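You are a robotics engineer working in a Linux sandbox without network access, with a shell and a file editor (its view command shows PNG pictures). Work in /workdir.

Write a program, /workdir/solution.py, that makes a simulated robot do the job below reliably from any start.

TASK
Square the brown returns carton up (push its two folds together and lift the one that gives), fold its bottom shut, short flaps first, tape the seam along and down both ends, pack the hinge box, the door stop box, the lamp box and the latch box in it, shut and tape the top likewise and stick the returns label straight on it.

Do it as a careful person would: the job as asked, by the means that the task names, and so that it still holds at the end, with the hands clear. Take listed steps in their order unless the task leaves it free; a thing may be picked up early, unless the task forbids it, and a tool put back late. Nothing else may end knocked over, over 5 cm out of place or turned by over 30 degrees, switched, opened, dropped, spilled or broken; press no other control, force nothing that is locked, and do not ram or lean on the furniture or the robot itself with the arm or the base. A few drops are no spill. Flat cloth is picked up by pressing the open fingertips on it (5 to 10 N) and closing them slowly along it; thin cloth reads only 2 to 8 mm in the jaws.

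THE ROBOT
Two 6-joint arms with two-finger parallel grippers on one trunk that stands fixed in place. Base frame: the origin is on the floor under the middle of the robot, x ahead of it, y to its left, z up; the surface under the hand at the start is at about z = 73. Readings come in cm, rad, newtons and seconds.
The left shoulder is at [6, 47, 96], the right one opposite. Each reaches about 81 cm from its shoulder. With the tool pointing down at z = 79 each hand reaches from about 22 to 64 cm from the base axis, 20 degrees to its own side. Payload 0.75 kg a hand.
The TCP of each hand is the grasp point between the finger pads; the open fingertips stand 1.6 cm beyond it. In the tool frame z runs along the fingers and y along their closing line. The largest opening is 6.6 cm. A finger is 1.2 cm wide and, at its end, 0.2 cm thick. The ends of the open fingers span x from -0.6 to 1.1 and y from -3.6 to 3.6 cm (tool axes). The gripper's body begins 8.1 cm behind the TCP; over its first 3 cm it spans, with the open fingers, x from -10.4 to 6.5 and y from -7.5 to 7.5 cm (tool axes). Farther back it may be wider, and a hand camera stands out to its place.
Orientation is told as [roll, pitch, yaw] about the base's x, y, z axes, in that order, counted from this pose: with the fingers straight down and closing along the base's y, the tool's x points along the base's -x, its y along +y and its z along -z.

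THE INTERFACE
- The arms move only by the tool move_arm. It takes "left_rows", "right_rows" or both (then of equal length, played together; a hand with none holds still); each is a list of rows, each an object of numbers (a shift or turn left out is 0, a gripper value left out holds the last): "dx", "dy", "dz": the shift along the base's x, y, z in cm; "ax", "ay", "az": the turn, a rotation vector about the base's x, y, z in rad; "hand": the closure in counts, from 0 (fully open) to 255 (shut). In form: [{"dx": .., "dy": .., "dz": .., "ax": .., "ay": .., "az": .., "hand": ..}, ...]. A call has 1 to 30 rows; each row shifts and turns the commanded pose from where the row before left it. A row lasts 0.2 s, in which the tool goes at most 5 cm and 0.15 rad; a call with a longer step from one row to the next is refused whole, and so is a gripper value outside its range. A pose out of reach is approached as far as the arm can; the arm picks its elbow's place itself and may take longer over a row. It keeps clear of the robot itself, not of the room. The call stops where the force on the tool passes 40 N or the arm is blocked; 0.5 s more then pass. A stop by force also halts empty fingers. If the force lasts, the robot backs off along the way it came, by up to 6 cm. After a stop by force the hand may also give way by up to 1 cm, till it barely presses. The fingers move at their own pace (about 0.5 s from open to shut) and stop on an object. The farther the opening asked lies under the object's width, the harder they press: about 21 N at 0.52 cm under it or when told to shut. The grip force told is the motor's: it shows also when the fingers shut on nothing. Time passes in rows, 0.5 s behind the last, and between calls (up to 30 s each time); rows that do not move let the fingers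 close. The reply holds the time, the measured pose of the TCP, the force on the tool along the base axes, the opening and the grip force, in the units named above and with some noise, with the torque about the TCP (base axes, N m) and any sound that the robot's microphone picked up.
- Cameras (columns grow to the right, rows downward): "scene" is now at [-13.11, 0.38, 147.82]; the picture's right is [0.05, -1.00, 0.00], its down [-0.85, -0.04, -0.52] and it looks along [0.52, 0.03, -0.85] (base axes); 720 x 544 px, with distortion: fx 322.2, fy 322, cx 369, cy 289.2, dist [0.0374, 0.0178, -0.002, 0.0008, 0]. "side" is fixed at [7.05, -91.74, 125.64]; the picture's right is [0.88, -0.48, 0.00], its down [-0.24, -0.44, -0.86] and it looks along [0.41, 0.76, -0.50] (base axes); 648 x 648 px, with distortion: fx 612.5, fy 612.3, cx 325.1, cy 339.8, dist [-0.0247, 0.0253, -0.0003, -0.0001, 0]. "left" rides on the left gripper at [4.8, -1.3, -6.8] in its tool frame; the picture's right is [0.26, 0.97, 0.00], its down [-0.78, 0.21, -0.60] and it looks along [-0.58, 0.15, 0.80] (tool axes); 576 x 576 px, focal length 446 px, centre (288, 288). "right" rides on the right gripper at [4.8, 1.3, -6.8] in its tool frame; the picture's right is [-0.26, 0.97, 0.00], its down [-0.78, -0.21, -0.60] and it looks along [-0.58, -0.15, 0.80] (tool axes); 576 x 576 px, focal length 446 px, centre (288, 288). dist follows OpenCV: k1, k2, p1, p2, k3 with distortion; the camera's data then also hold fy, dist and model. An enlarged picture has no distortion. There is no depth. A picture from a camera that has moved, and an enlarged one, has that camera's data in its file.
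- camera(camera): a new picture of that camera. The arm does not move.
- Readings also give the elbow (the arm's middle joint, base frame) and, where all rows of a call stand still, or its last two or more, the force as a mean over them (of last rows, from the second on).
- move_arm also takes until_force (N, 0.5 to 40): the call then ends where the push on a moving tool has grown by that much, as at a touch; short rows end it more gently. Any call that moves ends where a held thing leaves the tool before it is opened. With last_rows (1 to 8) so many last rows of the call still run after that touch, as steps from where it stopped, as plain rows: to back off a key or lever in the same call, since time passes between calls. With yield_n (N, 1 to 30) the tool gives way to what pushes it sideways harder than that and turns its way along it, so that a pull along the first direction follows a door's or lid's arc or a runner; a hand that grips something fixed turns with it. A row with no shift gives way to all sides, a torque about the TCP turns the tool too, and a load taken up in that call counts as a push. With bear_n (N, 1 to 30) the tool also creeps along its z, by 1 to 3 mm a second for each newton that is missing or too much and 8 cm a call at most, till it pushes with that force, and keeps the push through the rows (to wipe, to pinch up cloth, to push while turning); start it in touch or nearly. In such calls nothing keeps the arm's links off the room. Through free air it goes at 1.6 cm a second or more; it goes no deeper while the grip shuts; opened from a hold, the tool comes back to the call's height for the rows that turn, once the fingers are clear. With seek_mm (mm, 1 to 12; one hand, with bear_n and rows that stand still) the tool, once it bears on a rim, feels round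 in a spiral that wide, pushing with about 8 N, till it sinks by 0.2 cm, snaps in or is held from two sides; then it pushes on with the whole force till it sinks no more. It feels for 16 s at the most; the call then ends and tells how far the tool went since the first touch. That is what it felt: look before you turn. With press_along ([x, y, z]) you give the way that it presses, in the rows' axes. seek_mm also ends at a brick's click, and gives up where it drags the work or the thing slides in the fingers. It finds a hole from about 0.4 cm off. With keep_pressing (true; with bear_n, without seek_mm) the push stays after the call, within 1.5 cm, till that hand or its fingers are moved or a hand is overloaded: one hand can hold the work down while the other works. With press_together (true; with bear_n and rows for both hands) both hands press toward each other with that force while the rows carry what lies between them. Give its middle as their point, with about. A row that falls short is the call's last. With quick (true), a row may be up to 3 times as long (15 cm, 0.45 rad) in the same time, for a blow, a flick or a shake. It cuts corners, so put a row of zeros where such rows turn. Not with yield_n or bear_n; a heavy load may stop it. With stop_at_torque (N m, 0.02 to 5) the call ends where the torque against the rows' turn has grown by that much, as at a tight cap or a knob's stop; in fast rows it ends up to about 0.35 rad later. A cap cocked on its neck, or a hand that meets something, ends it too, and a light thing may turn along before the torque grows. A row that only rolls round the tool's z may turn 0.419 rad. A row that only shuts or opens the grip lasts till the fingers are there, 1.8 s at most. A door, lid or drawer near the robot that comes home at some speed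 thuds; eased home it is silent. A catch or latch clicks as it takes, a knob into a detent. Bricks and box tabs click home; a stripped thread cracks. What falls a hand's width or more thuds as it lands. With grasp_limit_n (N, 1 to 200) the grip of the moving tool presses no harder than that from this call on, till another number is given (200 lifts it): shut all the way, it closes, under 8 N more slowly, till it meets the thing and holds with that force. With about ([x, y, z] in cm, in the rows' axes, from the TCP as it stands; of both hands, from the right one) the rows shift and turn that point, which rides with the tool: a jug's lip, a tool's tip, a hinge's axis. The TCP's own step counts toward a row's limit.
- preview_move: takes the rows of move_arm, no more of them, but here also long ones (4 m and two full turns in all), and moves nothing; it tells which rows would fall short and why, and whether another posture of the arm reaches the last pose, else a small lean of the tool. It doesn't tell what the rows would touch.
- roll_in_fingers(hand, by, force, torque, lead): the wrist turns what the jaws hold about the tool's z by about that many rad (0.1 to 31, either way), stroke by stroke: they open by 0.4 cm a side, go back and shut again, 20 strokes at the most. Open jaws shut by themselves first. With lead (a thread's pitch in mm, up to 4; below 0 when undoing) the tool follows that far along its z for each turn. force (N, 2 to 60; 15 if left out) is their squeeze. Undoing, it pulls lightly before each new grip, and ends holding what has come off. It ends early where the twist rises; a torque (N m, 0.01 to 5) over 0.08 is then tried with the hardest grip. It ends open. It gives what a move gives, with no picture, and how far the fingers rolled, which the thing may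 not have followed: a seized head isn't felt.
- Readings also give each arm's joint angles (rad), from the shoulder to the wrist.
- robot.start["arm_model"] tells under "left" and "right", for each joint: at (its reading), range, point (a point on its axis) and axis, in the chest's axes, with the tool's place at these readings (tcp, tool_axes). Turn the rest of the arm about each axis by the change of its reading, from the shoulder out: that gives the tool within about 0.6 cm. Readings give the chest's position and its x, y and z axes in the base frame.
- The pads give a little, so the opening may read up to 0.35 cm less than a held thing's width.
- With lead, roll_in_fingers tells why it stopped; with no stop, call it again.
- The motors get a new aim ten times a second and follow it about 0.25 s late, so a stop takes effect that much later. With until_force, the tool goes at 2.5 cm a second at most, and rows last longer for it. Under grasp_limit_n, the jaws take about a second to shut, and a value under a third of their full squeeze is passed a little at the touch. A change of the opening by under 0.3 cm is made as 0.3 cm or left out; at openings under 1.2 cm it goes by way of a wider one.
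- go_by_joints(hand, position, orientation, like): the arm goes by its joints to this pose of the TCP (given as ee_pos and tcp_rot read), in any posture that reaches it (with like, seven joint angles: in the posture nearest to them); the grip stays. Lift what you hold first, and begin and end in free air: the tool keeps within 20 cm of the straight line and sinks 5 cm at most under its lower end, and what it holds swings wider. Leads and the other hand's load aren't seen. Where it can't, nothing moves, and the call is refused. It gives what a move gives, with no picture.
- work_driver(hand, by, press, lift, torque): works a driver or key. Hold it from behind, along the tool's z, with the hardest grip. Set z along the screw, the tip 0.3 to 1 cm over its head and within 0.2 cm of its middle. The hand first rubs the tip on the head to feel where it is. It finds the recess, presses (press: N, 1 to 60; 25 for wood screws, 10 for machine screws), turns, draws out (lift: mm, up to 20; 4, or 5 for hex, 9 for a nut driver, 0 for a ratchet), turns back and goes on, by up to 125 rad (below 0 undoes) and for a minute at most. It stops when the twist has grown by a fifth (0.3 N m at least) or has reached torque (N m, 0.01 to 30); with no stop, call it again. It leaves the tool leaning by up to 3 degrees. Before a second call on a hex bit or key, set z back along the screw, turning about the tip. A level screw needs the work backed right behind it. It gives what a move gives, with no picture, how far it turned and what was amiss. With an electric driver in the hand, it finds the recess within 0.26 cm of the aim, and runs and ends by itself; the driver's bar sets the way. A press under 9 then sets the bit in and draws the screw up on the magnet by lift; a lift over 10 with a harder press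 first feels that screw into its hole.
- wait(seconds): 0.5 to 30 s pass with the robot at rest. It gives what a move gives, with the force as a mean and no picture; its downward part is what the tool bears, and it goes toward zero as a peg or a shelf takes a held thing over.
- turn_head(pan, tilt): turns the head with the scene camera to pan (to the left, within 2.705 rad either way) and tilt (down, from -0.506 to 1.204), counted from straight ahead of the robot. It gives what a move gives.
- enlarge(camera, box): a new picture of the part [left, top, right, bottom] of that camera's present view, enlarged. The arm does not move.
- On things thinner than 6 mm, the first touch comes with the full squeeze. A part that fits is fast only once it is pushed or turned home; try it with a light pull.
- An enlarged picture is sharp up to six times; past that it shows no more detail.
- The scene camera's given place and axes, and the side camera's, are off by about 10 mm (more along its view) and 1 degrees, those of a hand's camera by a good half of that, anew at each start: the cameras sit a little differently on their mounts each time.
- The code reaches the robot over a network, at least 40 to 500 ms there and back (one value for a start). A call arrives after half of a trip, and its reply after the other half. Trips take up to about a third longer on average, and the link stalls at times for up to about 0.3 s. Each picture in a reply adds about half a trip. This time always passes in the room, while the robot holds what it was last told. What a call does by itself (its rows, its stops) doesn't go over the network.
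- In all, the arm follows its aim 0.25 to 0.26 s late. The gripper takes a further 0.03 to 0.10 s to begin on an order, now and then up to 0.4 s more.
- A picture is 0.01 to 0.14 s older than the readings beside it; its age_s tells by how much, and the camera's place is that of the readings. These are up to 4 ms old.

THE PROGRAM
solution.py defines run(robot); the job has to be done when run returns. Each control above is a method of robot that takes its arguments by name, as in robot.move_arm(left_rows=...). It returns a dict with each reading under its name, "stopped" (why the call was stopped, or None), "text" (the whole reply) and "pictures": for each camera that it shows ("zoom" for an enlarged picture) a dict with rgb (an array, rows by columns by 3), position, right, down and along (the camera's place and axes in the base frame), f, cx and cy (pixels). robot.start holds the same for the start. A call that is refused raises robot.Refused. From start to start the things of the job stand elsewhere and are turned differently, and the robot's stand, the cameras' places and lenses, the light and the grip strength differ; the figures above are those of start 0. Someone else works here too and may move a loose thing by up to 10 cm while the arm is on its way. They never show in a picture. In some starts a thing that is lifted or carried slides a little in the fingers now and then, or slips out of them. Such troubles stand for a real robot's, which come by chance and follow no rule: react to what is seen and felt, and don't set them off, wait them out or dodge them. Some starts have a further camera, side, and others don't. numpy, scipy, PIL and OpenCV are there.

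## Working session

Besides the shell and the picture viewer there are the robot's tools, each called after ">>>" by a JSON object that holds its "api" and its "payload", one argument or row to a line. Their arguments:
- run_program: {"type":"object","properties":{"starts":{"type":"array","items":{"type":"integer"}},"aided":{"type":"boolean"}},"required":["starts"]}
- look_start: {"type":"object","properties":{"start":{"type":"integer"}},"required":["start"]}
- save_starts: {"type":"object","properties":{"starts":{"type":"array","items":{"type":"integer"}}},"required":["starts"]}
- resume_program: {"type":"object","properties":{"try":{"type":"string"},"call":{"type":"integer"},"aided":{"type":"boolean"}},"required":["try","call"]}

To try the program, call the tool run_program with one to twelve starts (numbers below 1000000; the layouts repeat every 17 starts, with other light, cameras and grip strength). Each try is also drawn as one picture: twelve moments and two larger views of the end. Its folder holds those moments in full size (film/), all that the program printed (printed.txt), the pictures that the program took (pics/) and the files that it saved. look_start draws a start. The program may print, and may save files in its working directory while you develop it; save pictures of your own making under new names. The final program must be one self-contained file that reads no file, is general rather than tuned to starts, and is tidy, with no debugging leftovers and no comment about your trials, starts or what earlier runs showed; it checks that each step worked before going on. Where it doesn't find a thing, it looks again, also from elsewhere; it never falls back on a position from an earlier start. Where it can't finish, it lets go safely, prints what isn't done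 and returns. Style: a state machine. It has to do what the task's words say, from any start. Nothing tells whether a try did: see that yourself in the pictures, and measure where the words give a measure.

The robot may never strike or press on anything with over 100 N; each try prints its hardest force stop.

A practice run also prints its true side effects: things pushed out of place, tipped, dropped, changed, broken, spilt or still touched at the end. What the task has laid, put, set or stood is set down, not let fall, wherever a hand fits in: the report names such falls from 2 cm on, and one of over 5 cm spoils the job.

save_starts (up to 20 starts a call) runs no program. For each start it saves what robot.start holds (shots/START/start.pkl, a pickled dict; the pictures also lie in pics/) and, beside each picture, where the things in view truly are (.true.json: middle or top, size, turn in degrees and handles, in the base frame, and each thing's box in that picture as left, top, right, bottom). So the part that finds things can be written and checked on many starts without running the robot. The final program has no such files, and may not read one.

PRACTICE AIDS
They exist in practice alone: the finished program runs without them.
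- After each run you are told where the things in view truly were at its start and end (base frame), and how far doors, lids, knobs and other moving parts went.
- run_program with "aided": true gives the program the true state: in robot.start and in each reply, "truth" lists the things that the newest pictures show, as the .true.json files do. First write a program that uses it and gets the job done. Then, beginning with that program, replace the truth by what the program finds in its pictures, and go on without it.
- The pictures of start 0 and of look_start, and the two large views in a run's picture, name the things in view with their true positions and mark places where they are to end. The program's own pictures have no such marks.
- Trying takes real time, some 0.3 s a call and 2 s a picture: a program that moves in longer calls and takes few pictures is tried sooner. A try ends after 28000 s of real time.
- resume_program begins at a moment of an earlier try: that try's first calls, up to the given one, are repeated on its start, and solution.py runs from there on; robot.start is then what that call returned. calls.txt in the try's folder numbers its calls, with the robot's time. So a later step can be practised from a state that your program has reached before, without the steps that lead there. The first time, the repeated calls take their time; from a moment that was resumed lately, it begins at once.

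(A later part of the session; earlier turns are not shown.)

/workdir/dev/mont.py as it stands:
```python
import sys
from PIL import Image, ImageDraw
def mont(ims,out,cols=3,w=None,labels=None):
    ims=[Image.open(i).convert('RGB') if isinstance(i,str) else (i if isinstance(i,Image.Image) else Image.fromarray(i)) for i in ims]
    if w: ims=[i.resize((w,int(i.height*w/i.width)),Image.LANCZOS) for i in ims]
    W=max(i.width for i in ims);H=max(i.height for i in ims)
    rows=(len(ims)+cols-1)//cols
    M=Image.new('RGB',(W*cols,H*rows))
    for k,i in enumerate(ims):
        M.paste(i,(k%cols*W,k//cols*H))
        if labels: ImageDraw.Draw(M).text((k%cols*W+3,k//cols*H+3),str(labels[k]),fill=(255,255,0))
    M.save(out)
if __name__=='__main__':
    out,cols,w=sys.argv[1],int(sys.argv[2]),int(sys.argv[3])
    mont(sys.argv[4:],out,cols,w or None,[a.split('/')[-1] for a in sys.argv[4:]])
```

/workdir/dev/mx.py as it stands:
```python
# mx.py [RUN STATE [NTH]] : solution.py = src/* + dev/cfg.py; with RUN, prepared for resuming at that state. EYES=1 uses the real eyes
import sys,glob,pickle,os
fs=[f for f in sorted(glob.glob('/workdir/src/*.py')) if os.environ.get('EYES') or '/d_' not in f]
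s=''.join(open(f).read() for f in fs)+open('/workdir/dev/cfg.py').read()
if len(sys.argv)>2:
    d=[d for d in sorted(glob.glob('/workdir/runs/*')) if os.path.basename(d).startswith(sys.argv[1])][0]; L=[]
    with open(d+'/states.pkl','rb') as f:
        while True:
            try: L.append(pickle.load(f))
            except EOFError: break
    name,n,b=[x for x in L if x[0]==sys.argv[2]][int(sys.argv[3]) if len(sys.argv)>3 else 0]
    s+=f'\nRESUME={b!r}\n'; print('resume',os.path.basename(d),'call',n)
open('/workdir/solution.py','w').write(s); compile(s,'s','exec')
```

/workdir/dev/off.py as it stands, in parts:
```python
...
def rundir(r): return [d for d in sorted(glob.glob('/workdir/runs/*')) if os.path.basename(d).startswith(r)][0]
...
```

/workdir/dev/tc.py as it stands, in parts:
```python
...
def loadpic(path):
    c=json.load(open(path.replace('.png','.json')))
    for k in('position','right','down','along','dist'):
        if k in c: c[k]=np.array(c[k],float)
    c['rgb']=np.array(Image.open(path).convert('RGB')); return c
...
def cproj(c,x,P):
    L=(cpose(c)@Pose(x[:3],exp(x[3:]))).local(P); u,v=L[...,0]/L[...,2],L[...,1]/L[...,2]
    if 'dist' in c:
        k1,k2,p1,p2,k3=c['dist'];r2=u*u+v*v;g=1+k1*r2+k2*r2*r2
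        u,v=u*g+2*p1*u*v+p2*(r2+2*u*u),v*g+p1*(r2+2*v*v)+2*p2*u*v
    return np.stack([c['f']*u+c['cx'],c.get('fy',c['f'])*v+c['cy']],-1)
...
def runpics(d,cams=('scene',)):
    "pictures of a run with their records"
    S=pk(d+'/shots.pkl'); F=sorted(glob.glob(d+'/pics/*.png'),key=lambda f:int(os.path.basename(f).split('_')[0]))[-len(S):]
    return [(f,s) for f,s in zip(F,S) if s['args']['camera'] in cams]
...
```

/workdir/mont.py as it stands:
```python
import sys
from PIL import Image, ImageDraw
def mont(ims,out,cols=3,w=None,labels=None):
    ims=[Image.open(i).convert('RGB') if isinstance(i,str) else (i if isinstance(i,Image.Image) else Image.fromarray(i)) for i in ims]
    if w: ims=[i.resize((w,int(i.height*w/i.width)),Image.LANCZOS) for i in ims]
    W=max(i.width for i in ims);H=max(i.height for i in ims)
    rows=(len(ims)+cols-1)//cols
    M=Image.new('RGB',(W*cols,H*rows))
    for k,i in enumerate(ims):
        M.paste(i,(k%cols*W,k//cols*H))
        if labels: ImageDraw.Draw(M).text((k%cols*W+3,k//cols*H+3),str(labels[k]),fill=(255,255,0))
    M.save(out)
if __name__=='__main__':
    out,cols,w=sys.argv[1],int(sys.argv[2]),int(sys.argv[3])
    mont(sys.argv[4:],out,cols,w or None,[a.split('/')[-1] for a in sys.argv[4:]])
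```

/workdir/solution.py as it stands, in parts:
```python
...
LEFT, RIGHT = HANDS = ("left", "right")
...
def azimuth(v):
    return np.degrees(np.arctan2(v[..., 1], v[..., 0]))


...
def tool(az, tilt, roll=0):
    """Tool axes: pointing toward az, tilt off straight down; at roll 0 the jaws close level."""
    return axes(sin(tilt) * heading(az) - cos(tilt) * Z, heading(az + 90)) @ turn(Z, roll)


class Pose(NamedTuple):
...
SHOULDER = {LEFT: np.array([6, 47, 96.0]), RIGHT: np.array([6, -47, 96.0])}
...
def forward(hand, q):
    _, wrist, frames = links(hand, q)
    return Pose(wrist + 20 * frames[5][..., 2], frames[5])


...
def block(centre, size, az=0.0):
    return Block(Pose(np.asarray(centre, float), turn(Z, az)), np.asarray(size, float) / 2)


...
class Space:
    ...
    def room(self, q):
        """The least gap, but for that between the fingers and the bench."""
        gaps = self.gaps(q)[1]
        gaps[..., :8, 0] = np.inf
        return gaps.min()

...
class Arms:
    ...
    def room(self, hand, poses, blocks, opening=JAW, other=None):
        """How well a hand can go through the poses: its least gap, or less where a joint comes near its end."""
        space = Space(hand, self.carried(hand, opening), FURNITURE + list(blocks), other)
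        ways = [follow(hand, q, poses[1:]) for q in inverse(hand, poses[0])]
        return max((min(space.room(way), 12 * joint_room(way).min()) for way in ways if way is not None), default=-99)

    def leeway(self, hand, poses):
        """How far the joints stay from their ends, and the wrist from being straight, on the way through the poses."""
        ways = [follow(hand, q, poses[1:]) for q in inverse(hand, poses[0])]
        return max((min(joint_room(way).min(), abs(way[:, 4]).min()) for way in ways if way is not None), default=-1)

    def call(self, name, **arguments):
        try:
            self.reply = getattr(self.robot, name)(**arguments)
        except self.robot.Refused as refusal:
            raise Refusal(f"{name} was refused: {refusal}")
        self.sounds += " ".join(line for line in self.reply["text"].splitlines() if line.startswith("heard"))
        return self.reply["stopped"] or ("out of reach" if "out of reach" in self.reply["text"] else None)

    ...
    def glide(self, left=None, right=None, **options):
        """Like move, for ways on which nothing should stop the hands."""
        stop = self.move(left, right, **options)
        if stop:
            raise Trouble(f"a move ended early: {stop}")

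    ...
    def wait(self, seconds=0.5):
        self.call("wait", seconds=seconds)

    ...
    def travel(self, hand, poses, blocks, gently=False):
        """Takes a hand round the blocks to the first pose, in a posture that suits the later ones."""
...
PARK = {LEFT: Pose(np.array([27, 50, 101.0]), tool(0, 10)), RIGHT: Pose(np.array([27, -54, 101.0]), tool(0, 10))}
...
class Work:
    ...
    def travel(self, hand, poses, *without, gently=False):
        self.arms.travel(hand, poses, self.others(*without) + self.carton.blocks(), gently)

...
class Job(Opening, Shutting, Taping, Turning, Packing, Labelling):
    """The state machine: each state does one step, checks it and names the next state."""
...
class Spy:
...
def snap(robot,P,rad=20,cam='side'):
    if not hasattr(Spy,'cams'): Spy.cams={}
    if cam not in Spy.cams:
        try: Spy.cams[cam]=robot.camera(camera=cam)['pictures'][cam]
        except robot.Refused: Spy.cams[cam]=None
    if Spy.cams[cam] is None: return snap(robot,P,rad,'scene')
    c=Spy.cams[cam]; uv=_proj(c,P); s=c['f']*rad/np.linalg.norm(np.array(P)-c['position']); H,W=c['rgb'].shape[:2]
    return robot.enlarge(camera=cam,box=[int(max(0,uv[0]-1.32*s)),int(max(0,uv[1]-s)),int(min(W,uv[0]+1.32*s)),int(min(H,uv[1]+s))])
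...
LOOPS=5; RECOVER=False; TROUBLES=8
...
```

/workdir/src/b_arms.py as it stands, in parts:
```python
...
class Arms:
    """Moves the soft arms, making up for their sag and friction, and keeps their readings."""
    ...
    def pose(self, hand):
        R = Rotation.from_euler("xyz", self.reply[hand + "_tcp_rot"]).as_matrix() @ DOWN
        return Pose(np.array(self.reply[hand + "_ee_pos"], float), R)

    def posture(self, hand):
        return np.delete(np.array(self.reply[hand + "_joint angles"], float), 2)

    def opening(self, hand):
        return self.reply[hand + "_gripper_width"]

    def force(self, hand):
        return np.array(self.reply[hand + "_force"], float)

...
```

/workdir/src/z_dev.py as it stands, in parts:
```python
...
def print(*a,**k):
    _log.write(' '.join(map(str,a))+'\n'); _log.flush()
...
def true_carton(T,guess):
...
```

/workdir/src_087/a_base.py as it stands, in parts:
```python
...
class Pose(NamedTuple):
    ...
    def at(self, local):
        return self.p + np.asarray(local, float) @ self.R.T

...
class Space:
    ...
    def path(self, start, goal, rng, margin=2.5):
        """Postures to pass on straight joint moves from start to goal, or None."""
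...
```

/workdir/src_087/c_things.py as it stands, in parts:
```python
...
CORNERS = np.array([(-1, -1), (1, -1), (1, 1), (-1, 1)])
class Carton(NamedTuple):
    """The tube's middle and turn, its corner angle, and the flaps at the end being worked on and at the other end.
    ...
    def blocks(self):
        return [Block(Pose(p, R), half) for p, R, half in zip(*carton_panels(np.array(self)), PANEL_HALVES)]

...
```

```bash
cd /workdir && cut -c1-170 runs/094_start9/log.txt | head -70; ls runs/094_start9/pics | wc -l; ls runs/094_start9/pics | head -50 | tr '\n' ' '
```

```text
== hold_left_flap n=167 t=245.9
 ~ 170 (38.8,-24.2) yaw -50 r0 th 87.2 N-1 F-7 L31 R48  L [-6.4 -2.8 12.4] R [ 15.2 -28.2   7.7] bias [ 0.2  0.7 -0.1]
    carton n=174 (38.8,-24.2) yaw -50 roll 0 th 87.2 N-1 F-7 L31 R48 | 0 1 -1 0 up 0.1
 ~ 176 (38.8,-24.2) yaw -50 r0 th 87.2 N-1 F-7 L31 R48  L [-15.1 -10.3   7.4] R [ 15.2 -28.3   7.7] bias [0. 0. 0.]
 ~ 178 (38.8,-24.2) yaw -50 r0 th 87.2 N-1 F-7 L31 R48  L [-11.1 -10.2   4.1] R [ 15.2 -28.3   7.7] bias [0. 0. 0.]
 ~ 180 (39.1,-24.4) yaw -49 r0 th 87.1 N-1 F-7 L40 R48  L [ -9.8 -10.5   2.9] R [ 14.6 -28.4   7.7] bias [0. 0. 0.]
 ~ 182 (39.2,-24.5) yaw -49 r0 th 87.2 N-1 F-7 L41 R48  L [ -9.8 -10.5   2.9] R [ 14.4 -28.5   7.8] bias [0.3 0.4 0.2]
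 ~ 184 (39.2,-24.5) yaw -49 r-0 th 87.4 N-1 F-7 L41 R48  L [ -9.8 -10.5   2.8] R [ 14.4 -28.5   7.7] bias [0.4 0.7 0.4]
 ~ 186 (40.3,-25.0) yaw -50 r0 th 86.7 N-1 F-7 L53 R48  L [ -9.5 -10.4   2.1] R [ 13.5 -28.9   7.7] bias [0.4 0.7 0.4]
 ~ 188 (40.3,-25.1) yaw -49 r0 th 86.8 N-1 F-7 L56 R48  L [ -9.4 -10.4   2. ] R [ 13.5 -28.9   7.7] bias [ 0.2  0.5 -0.2]
 ~ 190 (40.3,-25.1) yaw -49 r0 th 86.8 N-1 F-7 L58 R48  L [ -9.2 -10.4   2. ] R [ 13.4 -28.9   7.7] bias [-0.1  0.2 -0.6]
 ~ 192 (40.2,-25.2) yaw -49 r0 th 87.2 N-2 F-7 L74 R48  L [ -8.8 -10.4   1.3] R [ 13.4 -28.8   7.7] bias [-0.1  0.2 -0.6]
 ~ 194 (40.2,-25.2) yaw -50 r0 th 87.8 N-2 F-7 L112 R48  L [ -9.  -10.2  -0.7] R [ 13.5 -28.7   7.7] bias [-0.5 -0.  -2.1]
 ~ 196 (40.1,-25.1) yaw -50 r-0 th 87.8 N-2 F-7 L113 R48  L [ -8.9 -10.2  -0.7] R [ 13.7 -28.7   7.7] bias [-0.7 -0.4 -1.5]
    carton n=197 (40.1,-25.1) yaw -50 roll 0 th 87.8 N-2 F-7 L113 R48 | 1 1 -1 0 up 0.1
== crease_right_flap n=197 t=266.6
   ! 203 276.5 ['stopped in row 1 (right hand): the held thing left the tool; the commanded pose is now the measured one']
   ! 204 277.9 ['stopped in row 1 (right hand): the held thing left the tool; the commanded pose is now the measured one']
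== fold_far_flap n=206 t=280.6
 ~ 208 (39.7,-24.4) yaw -51 r-0 th 87.7 N-1 F-9 L102 R102  L [ -7.6 -10.5  -0.4] R [11.8 -0.   6.8] bias [-0.7 -0.4 -1.5]
    carton n=211 (39.7,-24.4) yaw -51 roll -0 th 87.7 N-1 F-9 L102 R102 | 1 1 -1 0 up 0.1
 ~ 213 (39.3,-24.5) yaw -51 r0 th 87.8 N-1 F-7 L79 R89  L [-6.9 -8.2  1.3] R [-4.  12.7  5.6] bias [-0.3 -0.2 -0.8]
 ~ 215 (39.3,-24.5) yaw -51 r-0 th 87.8 N-1 F-7 L87 R89  L [-7.1 -8.   0.6] R [-4.  12.7  5.6] bias [-0.7 -0.5 -1.8]
 ~ 217 (39.3,-24.5) yaw -51 r-0 th 87.9 N-1 F-7 L85 R89  L [-7.2 -8.   0.7] R [-4.1 12.7  5.6] bias [-0.7 -0.7 -1.7]
 ~ 219 (37.4,-25.8) yaw -55 r0 th 89.6 N2 F77 L89 R89  L [-6.9 -6.8  0.7] R [-4.5  4.5  1.3] bias [-0.6 -0.7 -1.7]
 ~ 221 (37.6,-25.7) yaw -55 r-0 th 89.6 N2 F90 L90 R90  L [-6.7 -6.9  1.1] R [-4.5  4.4  0.2] bias [-0.6 -0.7 -1.7]
 ~ 223 (37.6,-25.7) yaw -55 r-0 th 89.6 N2 F90 L90 R90  L [-6.9 -8.7  7.2] R [-4.5  4.4  0.2] bias [-0.6 -0.7 -1.7]
    carton n=224 (37.6,-25.7) yaw -55 roll -0 th 89.6 N2 F90 L90 R90 | 0 3 -1 0 up 0.1
== fold_near_flap n=224 t=297.6
 ~ 226 (37.6,-25.7) yaw -55 r-0 th 89.6 N2 F90 L90 R90  L [ -7.2 -10.3   7. ] R [-4.5  4.4  0.2] bias [-0.6 -0.7 -1.7]
 ~ 228 (37.6,-25.7) yaw -55 r-0 th 89.6 N2 F90 L90 R90  L [ -7.2 -10.6   6.5] R [-4.5  4.4  0.2] bias [-0.5 -0.3 -1.9]
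 ~ 230 (37.6,-25.7) yaw -55 r-0 th 89.6 N2 F90 L90 R90  L [ -7.1 -10.2   5.1] R [-4.5  4.4  0.2] bias [-0.4  0.2 -1.9]
 ~ 232 (37.7,-25.7) yaw -55 r-0 th 89.6 N3 F90 L90 R90  L [-6.5 -6.3  6.6] R [-4.5  4.4  0.2] bias [-0.4  0.2 -1.9]
 ~ 234 (37.7,-25.7) yaw -55 r-0 th 89.6 N2 F90 L90 R90  L [-6.8 -6.5  6.7] R [-4.5  4.4  0.2] bias [-0.8 -1.  -2.1]
 ~ 236 (37.7,-25.7) yaw -55 r-0 th 89.6 N5 F90 L90 R90  L [-6.8 -6.1  6.2] R [-4.5  4.4  0.2] bias [-0.8 -1.  -2.1]
 ~ 238 (37.7,-25.7) yaw -55 r-0 th 89.6 N5 F90 L90 R90  L [-6.8 -6.1  6.2] R [-4.5  4.4  0.2] bias [-0.8 -1.  -2.1]
 ~ 240 (37.7,-25.6) yaw -55 r-0 th 89.6 N9 F90 L90 R90  L [-7.2 -5.7  5.6] R [-4.5  4.4  0.2] bias [-0.8 -1.  -2.1]
 ~ 242 (37.7,-25.6) yaw -55 r0 th 89.6 N9 F90 L90 R90  L [-7.2 -5.7  5.5] R [-4.5  4.4  0.2] bias [-0.6 -0.4 -2.4]
 ~ 244 (37.8,-25.6) yaw -55 r-0 th 89.6 N10 F90 L90 R90  L [-7.5 -5.7  4.5] R [-4.5  4.4  0.2] bias [-0.6 -0.4 -2.4]
 ~ 246 (37.8,-25.6) yaw -55 r-0 th 89.6 N10 F90 L90 R90  L [-7.5 -5.8  4.4] R [-4.5  4.4  0.2] bias [-0.3  0.9 -2.3]
 ~ 248 (37.8,-25.6) yaw -55 r-0 th 89.6 N9 F90 L90 R90  L [-7.6 -5.9  3.5] R [-4.5  4.4  0.2] bias [-0.3  0.9 -2.3]
 ~ 250 (37.8,-25.6) yaw -55 r-0 th 89.6 N9 F90 L90 R90  L [-7.6 -5.9  3.3] R [-4.5  4.4  0.2] bias [-0.   1.6 -1.9]
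 ~ 252 (38.0,-25.4) yaw -55 r-0 th 89.6 N4 F90 L90 R90  L [-7.9 -6.4  0.7] R [-4.5  4.3  0.2] bias [-0.   0.8 -0.9]
 ~ 254 (41.0,-23.3) yaw -50 r0 th 87.7 N2 F53 L104 R89  L [-7.9 -6.6 -0. ] R [-4.3  1.  10.1] bias [ 0.1  0.8 -1. ]
== check_long_flaps n=255 t=323.0
82
200_zoom.json 200_zoom.png 202_side.json 202_side.png 203_zoom.json 203_zoom.png 207_scene.json 207_scene.png 208_zoom.json 208_zoom.png 210_zoom.json 210_zoom.png 212_zoom.json 212_zoom.png 214_zoom.json 214_zoom.png 216_zoom.json 216_zoom.png 218_zoom.json 218_zoom.png 220_zoom.json 220_zoom.png 222_zoom.json 222_zoom.png 224_zoom.json 224_zoom.png 227_zoom.json 227_zoom.png 229_zoom.json 229_zoom.png 231_zoom.json 231_zoom.png 232_zoom.json 232_zoom.png 244_zoom.json 244_zoom.png 247_zoom.json 247_zoom.png 249_zoom.json 249_zoom.png 251_zoom.json 251_zoom.png 253_zoom.json 253_zoom.png 256_zoom.json 256_zoom.png 258_zoom.json 258_zoom.png 260_zoom.json 260_zoom.png 
```

```bash
cd /workdir && P=runs/094_start9/pics; ls $P/*.png | tail -22 | tr '\n' ' '; python3 mont.py v/a.png 3 600 $P/231_zoom.png $P/247_zoom.png $P/253_zoom.png $P/258_zoom.png $(ls $P/*zoom.png | tail -15 | head -1) $(ls $P/*zoom.png | tail -11 | head -1)
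```

```text
runs/094_start9/pics/249_zoom.png runs/094_start9/pics/251_zoom.png runs/094_start9/pics/253_zoom.png runs/094_start9/pics/256_zoom.png runs/094_start9/pics/258_zoom.png runs/094_start9/pics/260_zoom.png runs/094_start9/pics/261_zoom.png runs/094_start9/pics/263_zoom.png runs/094_start9/pics/265_zoom.png runs/094_start9/pics/267_zoom.png runs/094_start9/pics/269_zoom.png runs/094_start9/pics/271_zoom.png runs/094_start9/pics/273_zoom.png runs/094_start9/pics/275_zoom.png runs/094_start9/pics/278_zoom.png runs/094_start9/pics/280_zoom.png runs/094_start9/pics/282_zoom.png runs/094_start9/pics/284_zoom.png runs/094_start9/pics/286_zoom.png runs/094_start9/pics/288_zoom.png runs/094_start9/pics/290_zoom.png runs/094_start9/pics/292_zoom.png 
```

View /workdir/v/a.png

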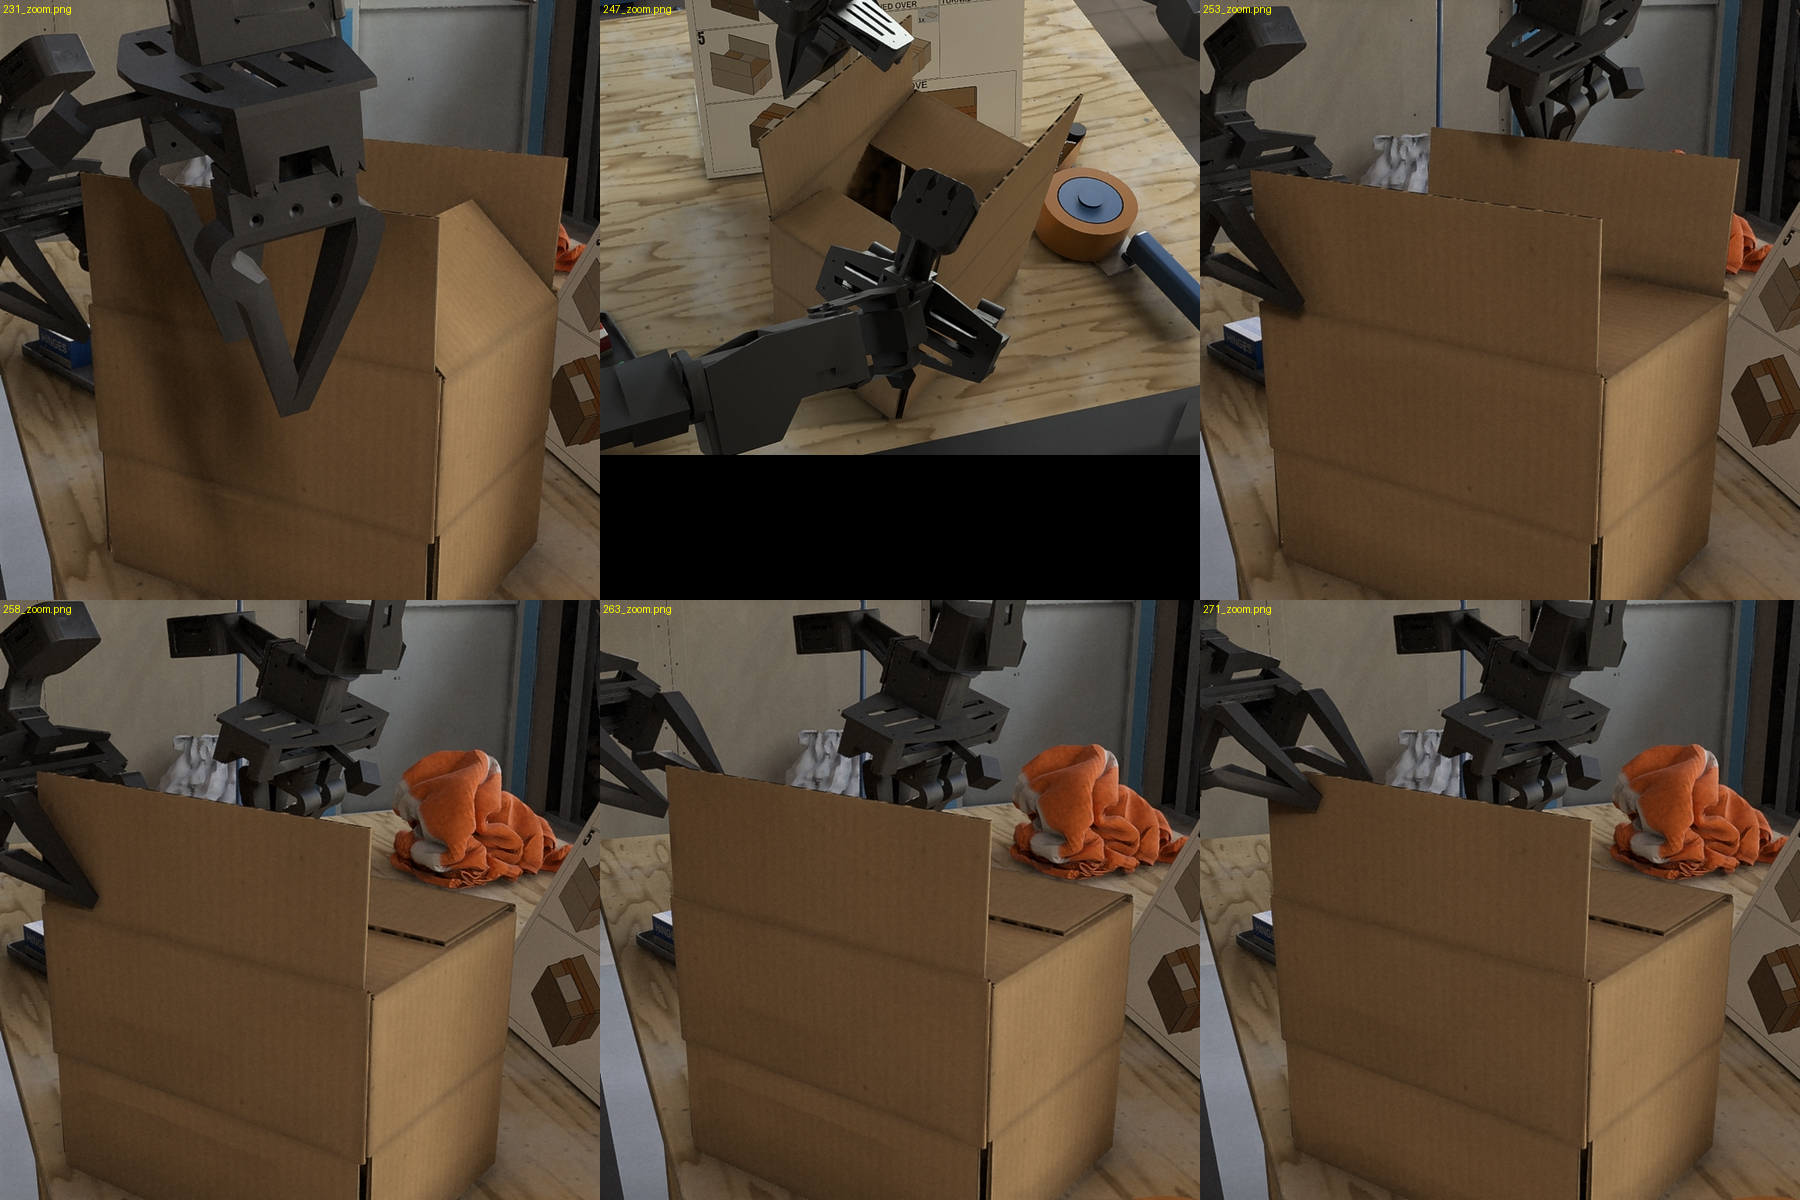

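```bash
cd /workdir && cat dev/tc.py dev/off.py; cat mont.py; cat runs/094_start9/pics/271_zoom.json; ls dev | tr '\n' ' '
```

```text
# true camera from the truth boxes of cuboid things
exec(open('/workdir/dev/off.py').read())
import json
from PIL import Image
def loadpic(path):
    c=json.load(open(path.replace('.png','.json')))
    for k in('position','right','down','along','dist'):
        if k in c: c[k]=np.array(c[k],float)
    c['rgb']=np.array(Image.open(path).convert('RGB')); return c
def cpose(c): return Pose(c['position'],Rotation.from_matrix(np.stack([c['right'],c['down'],c['along']],1)).as_matrix())
def cproj(c,x,P):
    L=(cpose(c)@Pose(x[:3],exp(x[3:]))).local(P); u,v=L[...,0]/L[...,2],L[...,1]/L[...,2]
    if 'dist' in c:
        k1,k2,p1,p2,k3=c['dist'];r2=u*u+v*v;g=1+k1*r2+k2*r2*r2
        u,v=u*g+2*p1*u*v+p2*(r2+2*u*u),v*g+p1*(r2+2*v*v)+2*p2*u*v
    return np.stack([c['f']*u+c['cx'],c.get('fy',c['f'])*v+c['cy']],-1)
C8=np.array(list(itertools.product((-1,1),repeat=3)))
def runpics(d,cams=('scene',)):
    "pictures of a run with their records"
    S=pk(d+'/shots.pkl'); F=sorted(glob.glob(d+'/pics/*.png'),key=lambda f:int(os.path.basename(f).split('_')[0]))[-len(S):]
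    return [(f,s) for f,s in zip(F,S) if s['args']['camera'] in cams]
if __name__=='__main__':
    np.set_printoptions(precision=2)
    for d in sorted(glob.glob('/workdir/runs/071*'))[:2]:
        rows=[]
        for f,s in runpics(d)[:12]:
            c=loadpic(f)
            for t in s['truth'] or []:
                if t['name'] in list(BOXES)+['returns label','spares tray','label feeder'] and 'box' in t and min(t['box'])>1 and t['box'][2]<718 and t['box'][3]<544:
                    rows.append((c,block(t['centre'],t['size'],t['yaw']),np.array(t['box']),t['name']))
        def res(x):
            out=[]
            for c,b,box,_ in rows:
                uv=cproj(c,x,b.pose.at(C8*b.half)); out.append(np.r_[uv.min(0),uv.max(0)]-box)
            return np.array(out)
        r=least_squares(lambda x:np.r_[res(x).ravel(),x[:3]/1,x[3:]/.02],np.zeros(6),loss='soft_l1')
        print(d,len(rows),r.x[:3],np.degrees(r.x[3:]))
        for row_,e in list(zip(rows,res(r.x)))[:14]: print('  ',row_[3],round(row_[0]['f']),e.round(1))
# offline: load the program's modules with a stub robot
import glob,pickle,os,sys,tempfile
os.chdir(tempfile.mkdtemp())
exec(''.join(open(f).read() for f in sorted(glob.glob('/workdir/src/*.py')) if os.environ.get('EYES') or '/d_' not in f))
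print=builtins.print
def shots(s):
    import json
    T={}
    for f in glob.glob(f'/workdir/shots/{s}/pics/*.true.json'):
        for t in json.load(open(f))['things']: T[t['name'].replace('brown returns carton','C')]=t
    return T
class Stub:
    class Refused(Exception): pass
    def __init__(s,n=0): s.start=pickle.load(open(f'/workdir/shots/{n}/start.pkl','rb'))
def pk(path):
    L=[]
    with open(path,'rb') as f:
        while True:
            try: L.append(pickle.load(f))
            except EOFError: return L
def rundir(r): return [d for d in sorted(glob.glob('/workdir/runs/*')) if os.path.basename(d).startswith(r)][0]
def thaw(r,state,nth=0):
    name,n,T,data=pickle.loads([x for x in pk(rundir(r)+'/states.pkl') if x[0]==state][nth][2])
    j=Job.__new__(Job); j.__dict__=_thaw(data); return j,T
import sys
from PIL import Image, ImageDraw
def mont(ims,out,cols=3,w=None,labels=None):
    ims=[Image.open(i).convert('RGB') if isinstance(i,str) else (i if isinstance(i,Image.Image) else Image.fromarray(i)) for i in ims]
    if w: ims=[i.resize((w,int(i.height*w/i.width)),Image.LANCZOS) for i in ims]
    W=max(i.width for i in ims);H=max(i.height for i in ims)
    rows=(len(ims)+cols-1)//cols
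    M=Image.new('RGB',(W*cols,H*rows))
    for k,i in enumerate(ims):
        M.paste(i,(k%cols*W,k//cols*H))
        if labels: ImageDraw.Draw(M).text((k%cols*W+3,k//cols*H+3),str(labels[k]),fill=(255,255,0))
    M.save(out)
if __name__=='__main__':
    out,cols,w=sys.argv[1],int(sys.argv[2]),int(sys.argv[3])
    mont(sys.argv[4:],out,cols,w or None,[a.split('/')[-1] for a in sys.argv[4:]])
{"position": [15.33, -90.43, 114.82], "right": [0.946, -0.3241, 0.0], "down": [-0.1183, -0.3454, -0.931], "along": [0.3018, 0.8807, -0.3651], "f": 1180.6, "cx": 322.1, "cy": 380.2, "age_s": 0.132}cam.py cfg.py e1.py e2.py e2_pack.py e2_turn2.py f1.py fit.py g1.py geo.py lay.py lib0.py mk.py mont.py mx.py off.py p1.py p2.py p3.py p4.py p5.py peek.py roll.py sub.py t1.py t2.py t3.py t4.py t5.py tc.py 
```

```bash
cd /workdir && ls shots | tr '\n' ' '; cat > dev/ov.py <<'E'
# ov.py RUN n1 n2 ... : overlay the true carton and the read fingertips on the pictures taken at those call numbers
import sys; A=sys.argv[1:]; __name__='x'
exec(open('/workdir/dev/tc.py').read())
sys.path.insert(0,'/workdir'); from mont import mont
d=rundir(A[0]); out=[]
class R_: pass
def armsof(s):
    r=R_(); r.start=s['reply']; return Arms(r)
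def line(im,c,x,P,col,closed=True):
    cv2.polylines(im,[np.round(cproj(c,x,P)*16).astype(np.int32)],closed,col,1,cv2.LINE_AA,4)
for f,s in runpics(d,('scene','side')):
    if str(s['n']) not in A[1:]: continue
    c=loadpic(f); im=c['rgb'].copy(); T={t['name'].replace('brown returns carton','C'):t for t in s['truth']}
    ca,_=true_carton(T,Carton(38,-22,-55)); x=np.zeros(6)
    for b in ca.blocks(): line(im,c,x,b.pose.at(np.c_[CORNERS*b.half[:2],np.zeros(4)]),(0,255,255))
    a=armsof(s)
    for h in HANDS:
        p=a.pose(h); w=a.opening(h)/2
        for sg in(1,-1): line(im,c,x,p.at([(2.7,sg*w,-5.3),(.6,sg*w,1.6),(-.6,sg*w,1.6),(-2.7,sg*w,-5.3)]),(255,255,0),False)
        line(im,c,x,p.at([(3,7.5,-8.1),(3,-7.5,-8.1),(-3.6,-7.5,-8.1),(-3.6,7.5,-8.1)]),(255,0,255))
        print(s['n'],h,a.posture(h).round(2).tolist(),a.force(h))
    out.append(im)
mont(out,'/workdir/v/a.png',3 if len(out)>4 else 2,640)
E
python3 dev/ov.py 094_start9 176 213 219 228 232 252
```

```text
0 1 10 11 12 13 14 15 16 2 3 4 5 6 7 8 9 176 left [1.44, 0.61, 1.13, -0.7, 0.71, 0.95] [-2.1 11.3 -1.7]
176 right [-0.38, -0.56, 2.27, 0.06, 1.28, -0.39] [ 1.3 -0.1  0.5]
213 left [1.32, 0.93, 0.77, -0.6, 0.62, 0.76] [  3.1 -16.1  -0.7]
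213 right [0.56, 0.44, 1.25, 0.34, 1.26, -1.79] [9.6 4.7 1.9]
219 left [1.33, 0.91, 0.83, -0.64, 0.6, 0.81] [ 0.1 -5.4 -1.2]
219 right [0.55, 0.29, 1.6, 0.3, 1.29, -1.78] [1.4 0.3 9.8]
228 left [1.46, 1.01, 0.5, -0.87, 0.91, 1.05] [ 0.  -8.1  1.3]
228 right [0.55, 0.31, 1.61, 0.31, 1.27, -1.79] [ 0.6 -1.7 18.5]
232 left [1.4, 0.92, 0.69, -0.9, 0.82, 1.11] [  2.2 -18.4   0.2]
232 right [0.55, 0.31, 1.62, 0.31, 1.27, -1.79] [ 1.3 -1.  17.4]
252 left [1.37, 0.86, 0.97, -1.02, 0.63, 1.27] [-5.4 -4.2  8.8]
252 right [0.55, 0.31, 1.61, 0.32, 1.25, -1.79] [ 3.5  1.6 15.1]
```

View /workdir/v/a.png

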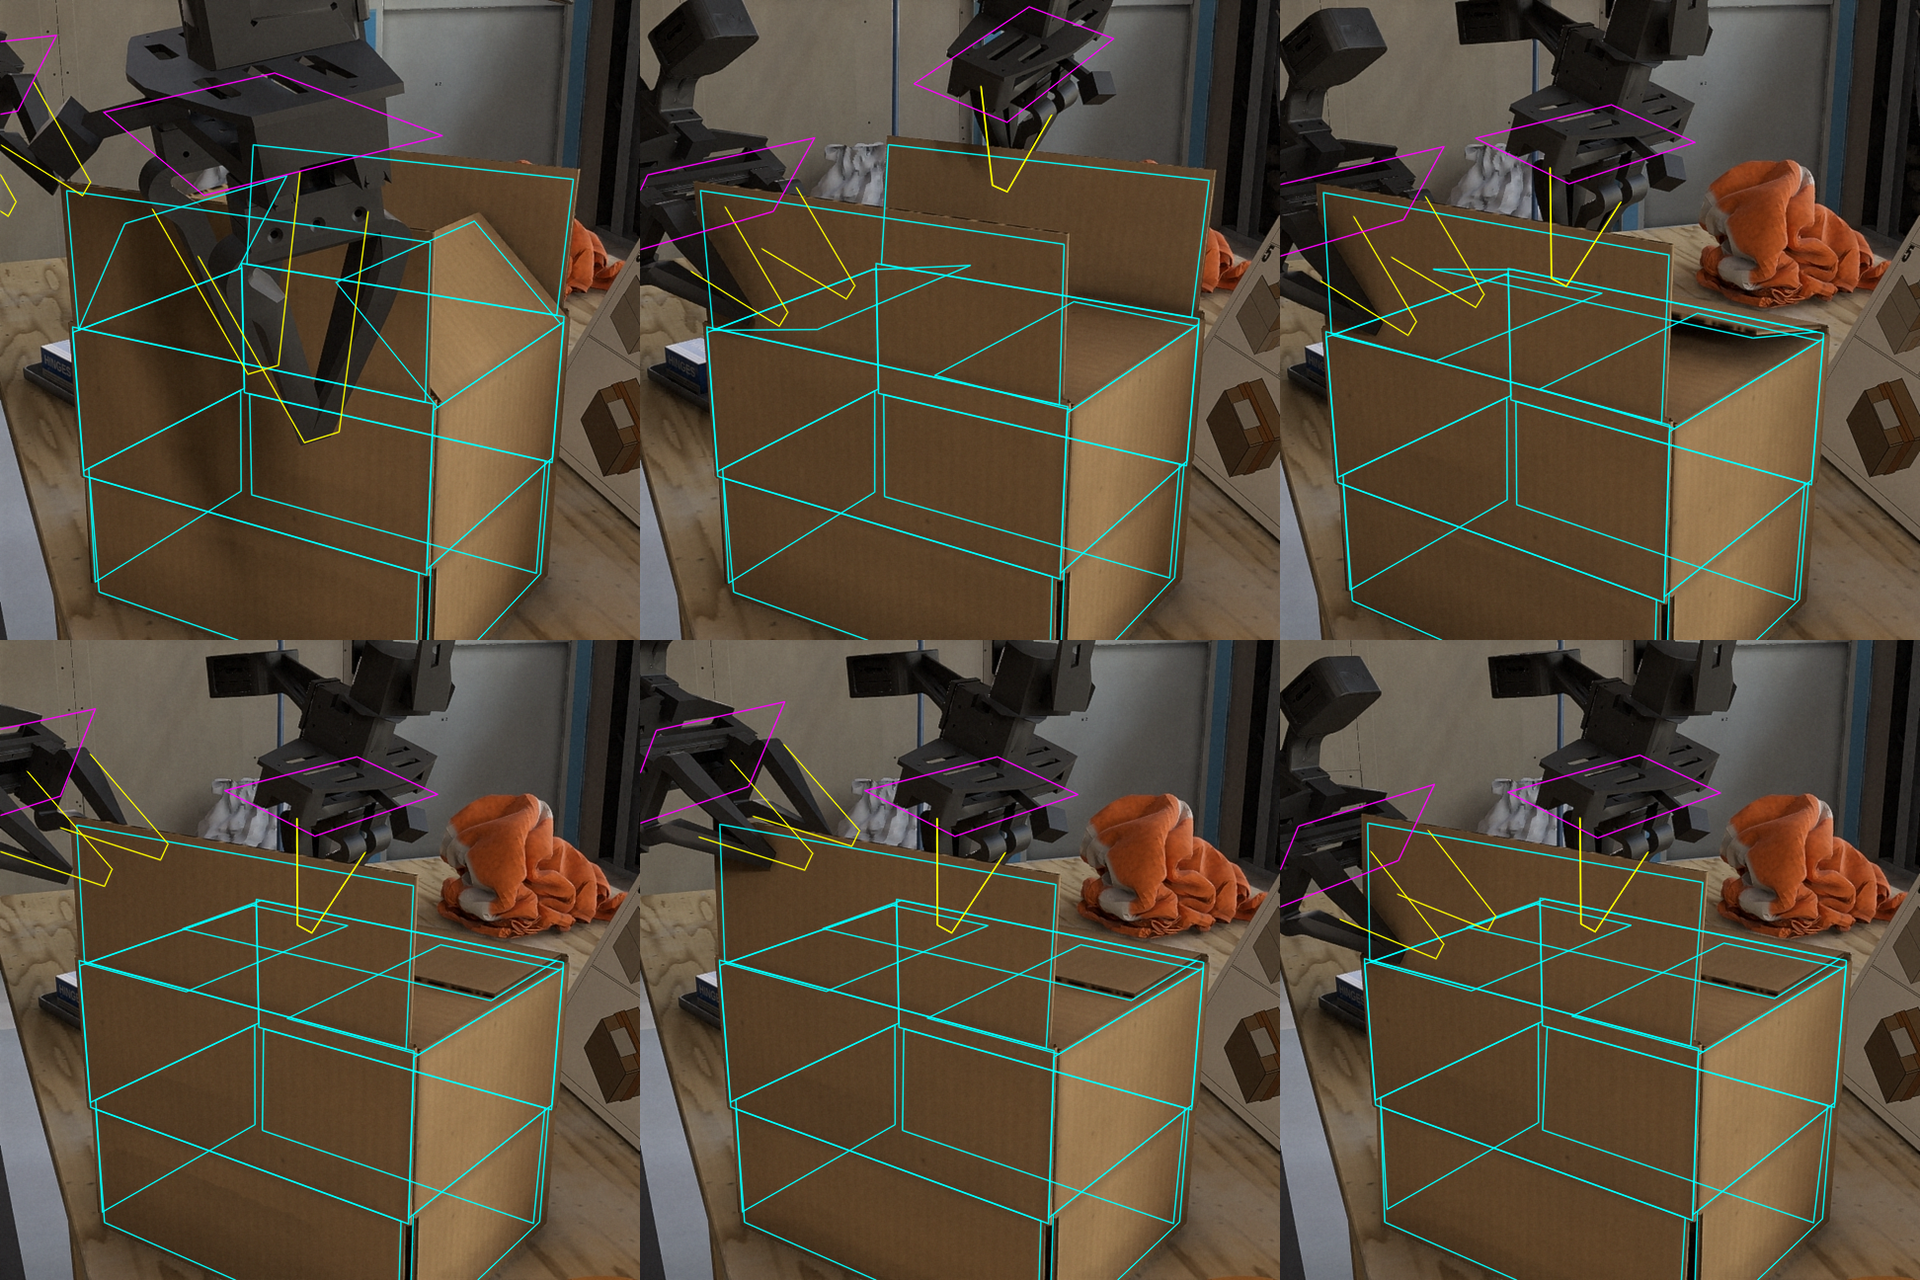

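```bash
cd /workdir && ls shots/9/pics; python3 mont.py v/a.png 4 480 $(for s in 1 2 6 8; do ls runs/088_start$s/pics/*zoom.png | sort -t/ -k4 -n | sed -n 4p; done) shots/9/pics/*left.png shots/4/pics/*right.png shots/5/pics/*left.png shots/12/pics/*right.png
```

```text
000_left.json
000_left.png
000_left.true.json
000_right.json
000_right.png
000_right.true.json
000_scene.json
000_scene.png
000_scene.true.json
000_side.json
000_side.png
000_side.true.json
```

View /workdir/v/a.png

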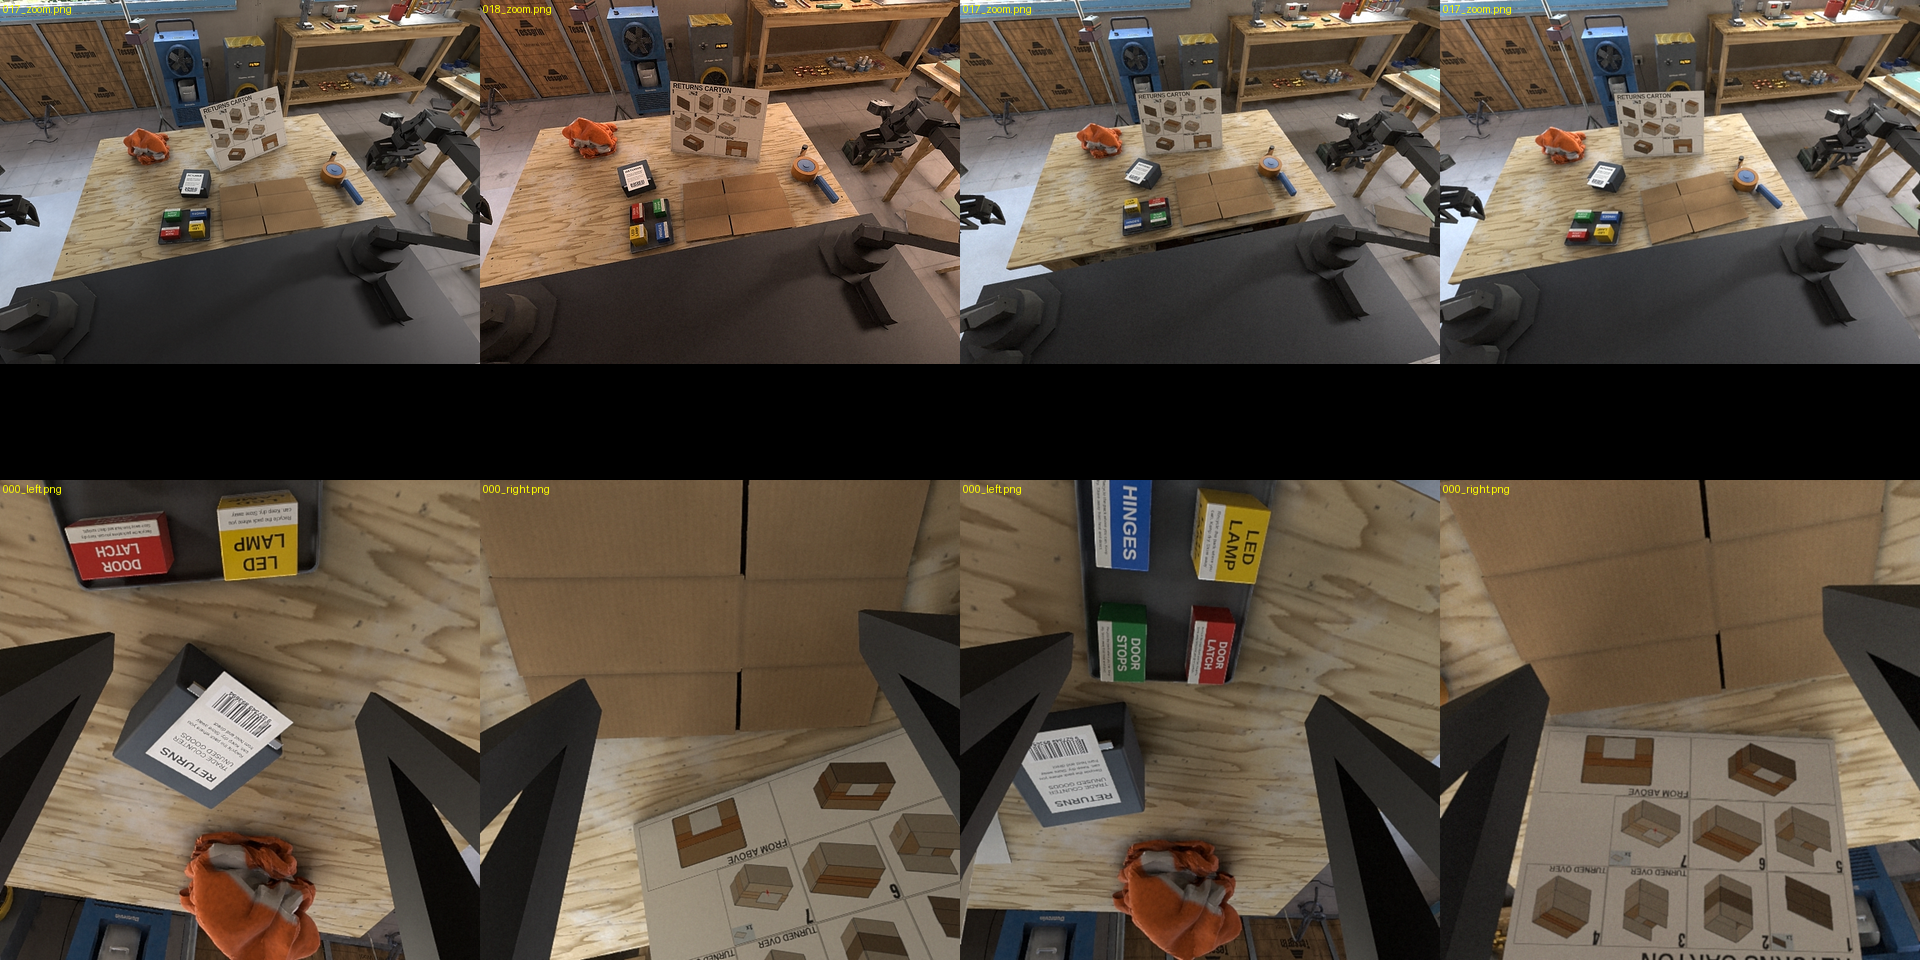

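```bash
cd /workdir && cat > dev/cfg.py <<'E'
STOP=None; LOOPS=14; RECOVER=True
E
cat > dev/e3.py <<'E'

def run(robot):
    robot=Spy(robot); job=Job(robot); robot.job=job; a=job.arms
    try:
        slab=[block((45,0,78),(60,160,10)),block((68,-20,90),(14,70,40))]
        for h in HANDS: a.travel(h,PARK[h],slab)
        a.call('turn_head',pan=-0.2,tilt=0.9); a.wait(); robot.state='bench'
        Spy.cams={'scene':robot.camera(camera='scene')['pictures']['scene']}
        for P in[(x,y,73) for x in(35,62) for y in(-48,-16,16,48)]: snap(robot,P,17,'scene')
        rng=np.random.default_rng(5)
        for h,sg in((LEFT,1),(RIGHT,-1)):
            n=0; robot.state='pose '+h
            view=np.array([-.58,.15*sg,.8])
            while n<16:
                p=np.array([rng.uniform(26,48),rng.uniform(-18,40) if h==LEFT else rng.uniform(-45,10),rng.uniform(88,102)])
                R=tool(azimuth(p-SHOULDER[h])+rng.uniform(-110,110),rng.uniform(0,75),rng.uniform(-180,180)); pose=Pose(p,R)
                d=R@view; c=pose.at((4.8,0,-6.8)); hit=c+d*(73-c[2])/d[2]
                if d[2]>-.7 or not(32<hit[0]<62 and -45<hit[1]<50) or a.room(h,[pose],slab)<2.5 or a.leeway(h,[pose])<.25: continue
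                try: a.travel(h,pose,slab)
                except Trouble as t: print(t); continue
                a.wait(); robot.camera(camera=h); snap(robot,pose.at((0,0,-2)),10,'scene'); n+=1
                if n in(3,8,13):
                    robot.state='back '+h; q=a.posture(h)
                    for s in(1,-1):
                        a.glide(**{h:[forward(h,q+s*.035),forward(h,q)]}); a.wait(); robot.camera(camera=h)
                    robot.state='pose '+h
            a.travel(h,PARK[h],slab)
    except Exception: print(traceback.format_exc())
E
python3 dev/mx.py && cat dev/e3.py >> solution.py
```

```text
(no output)
```

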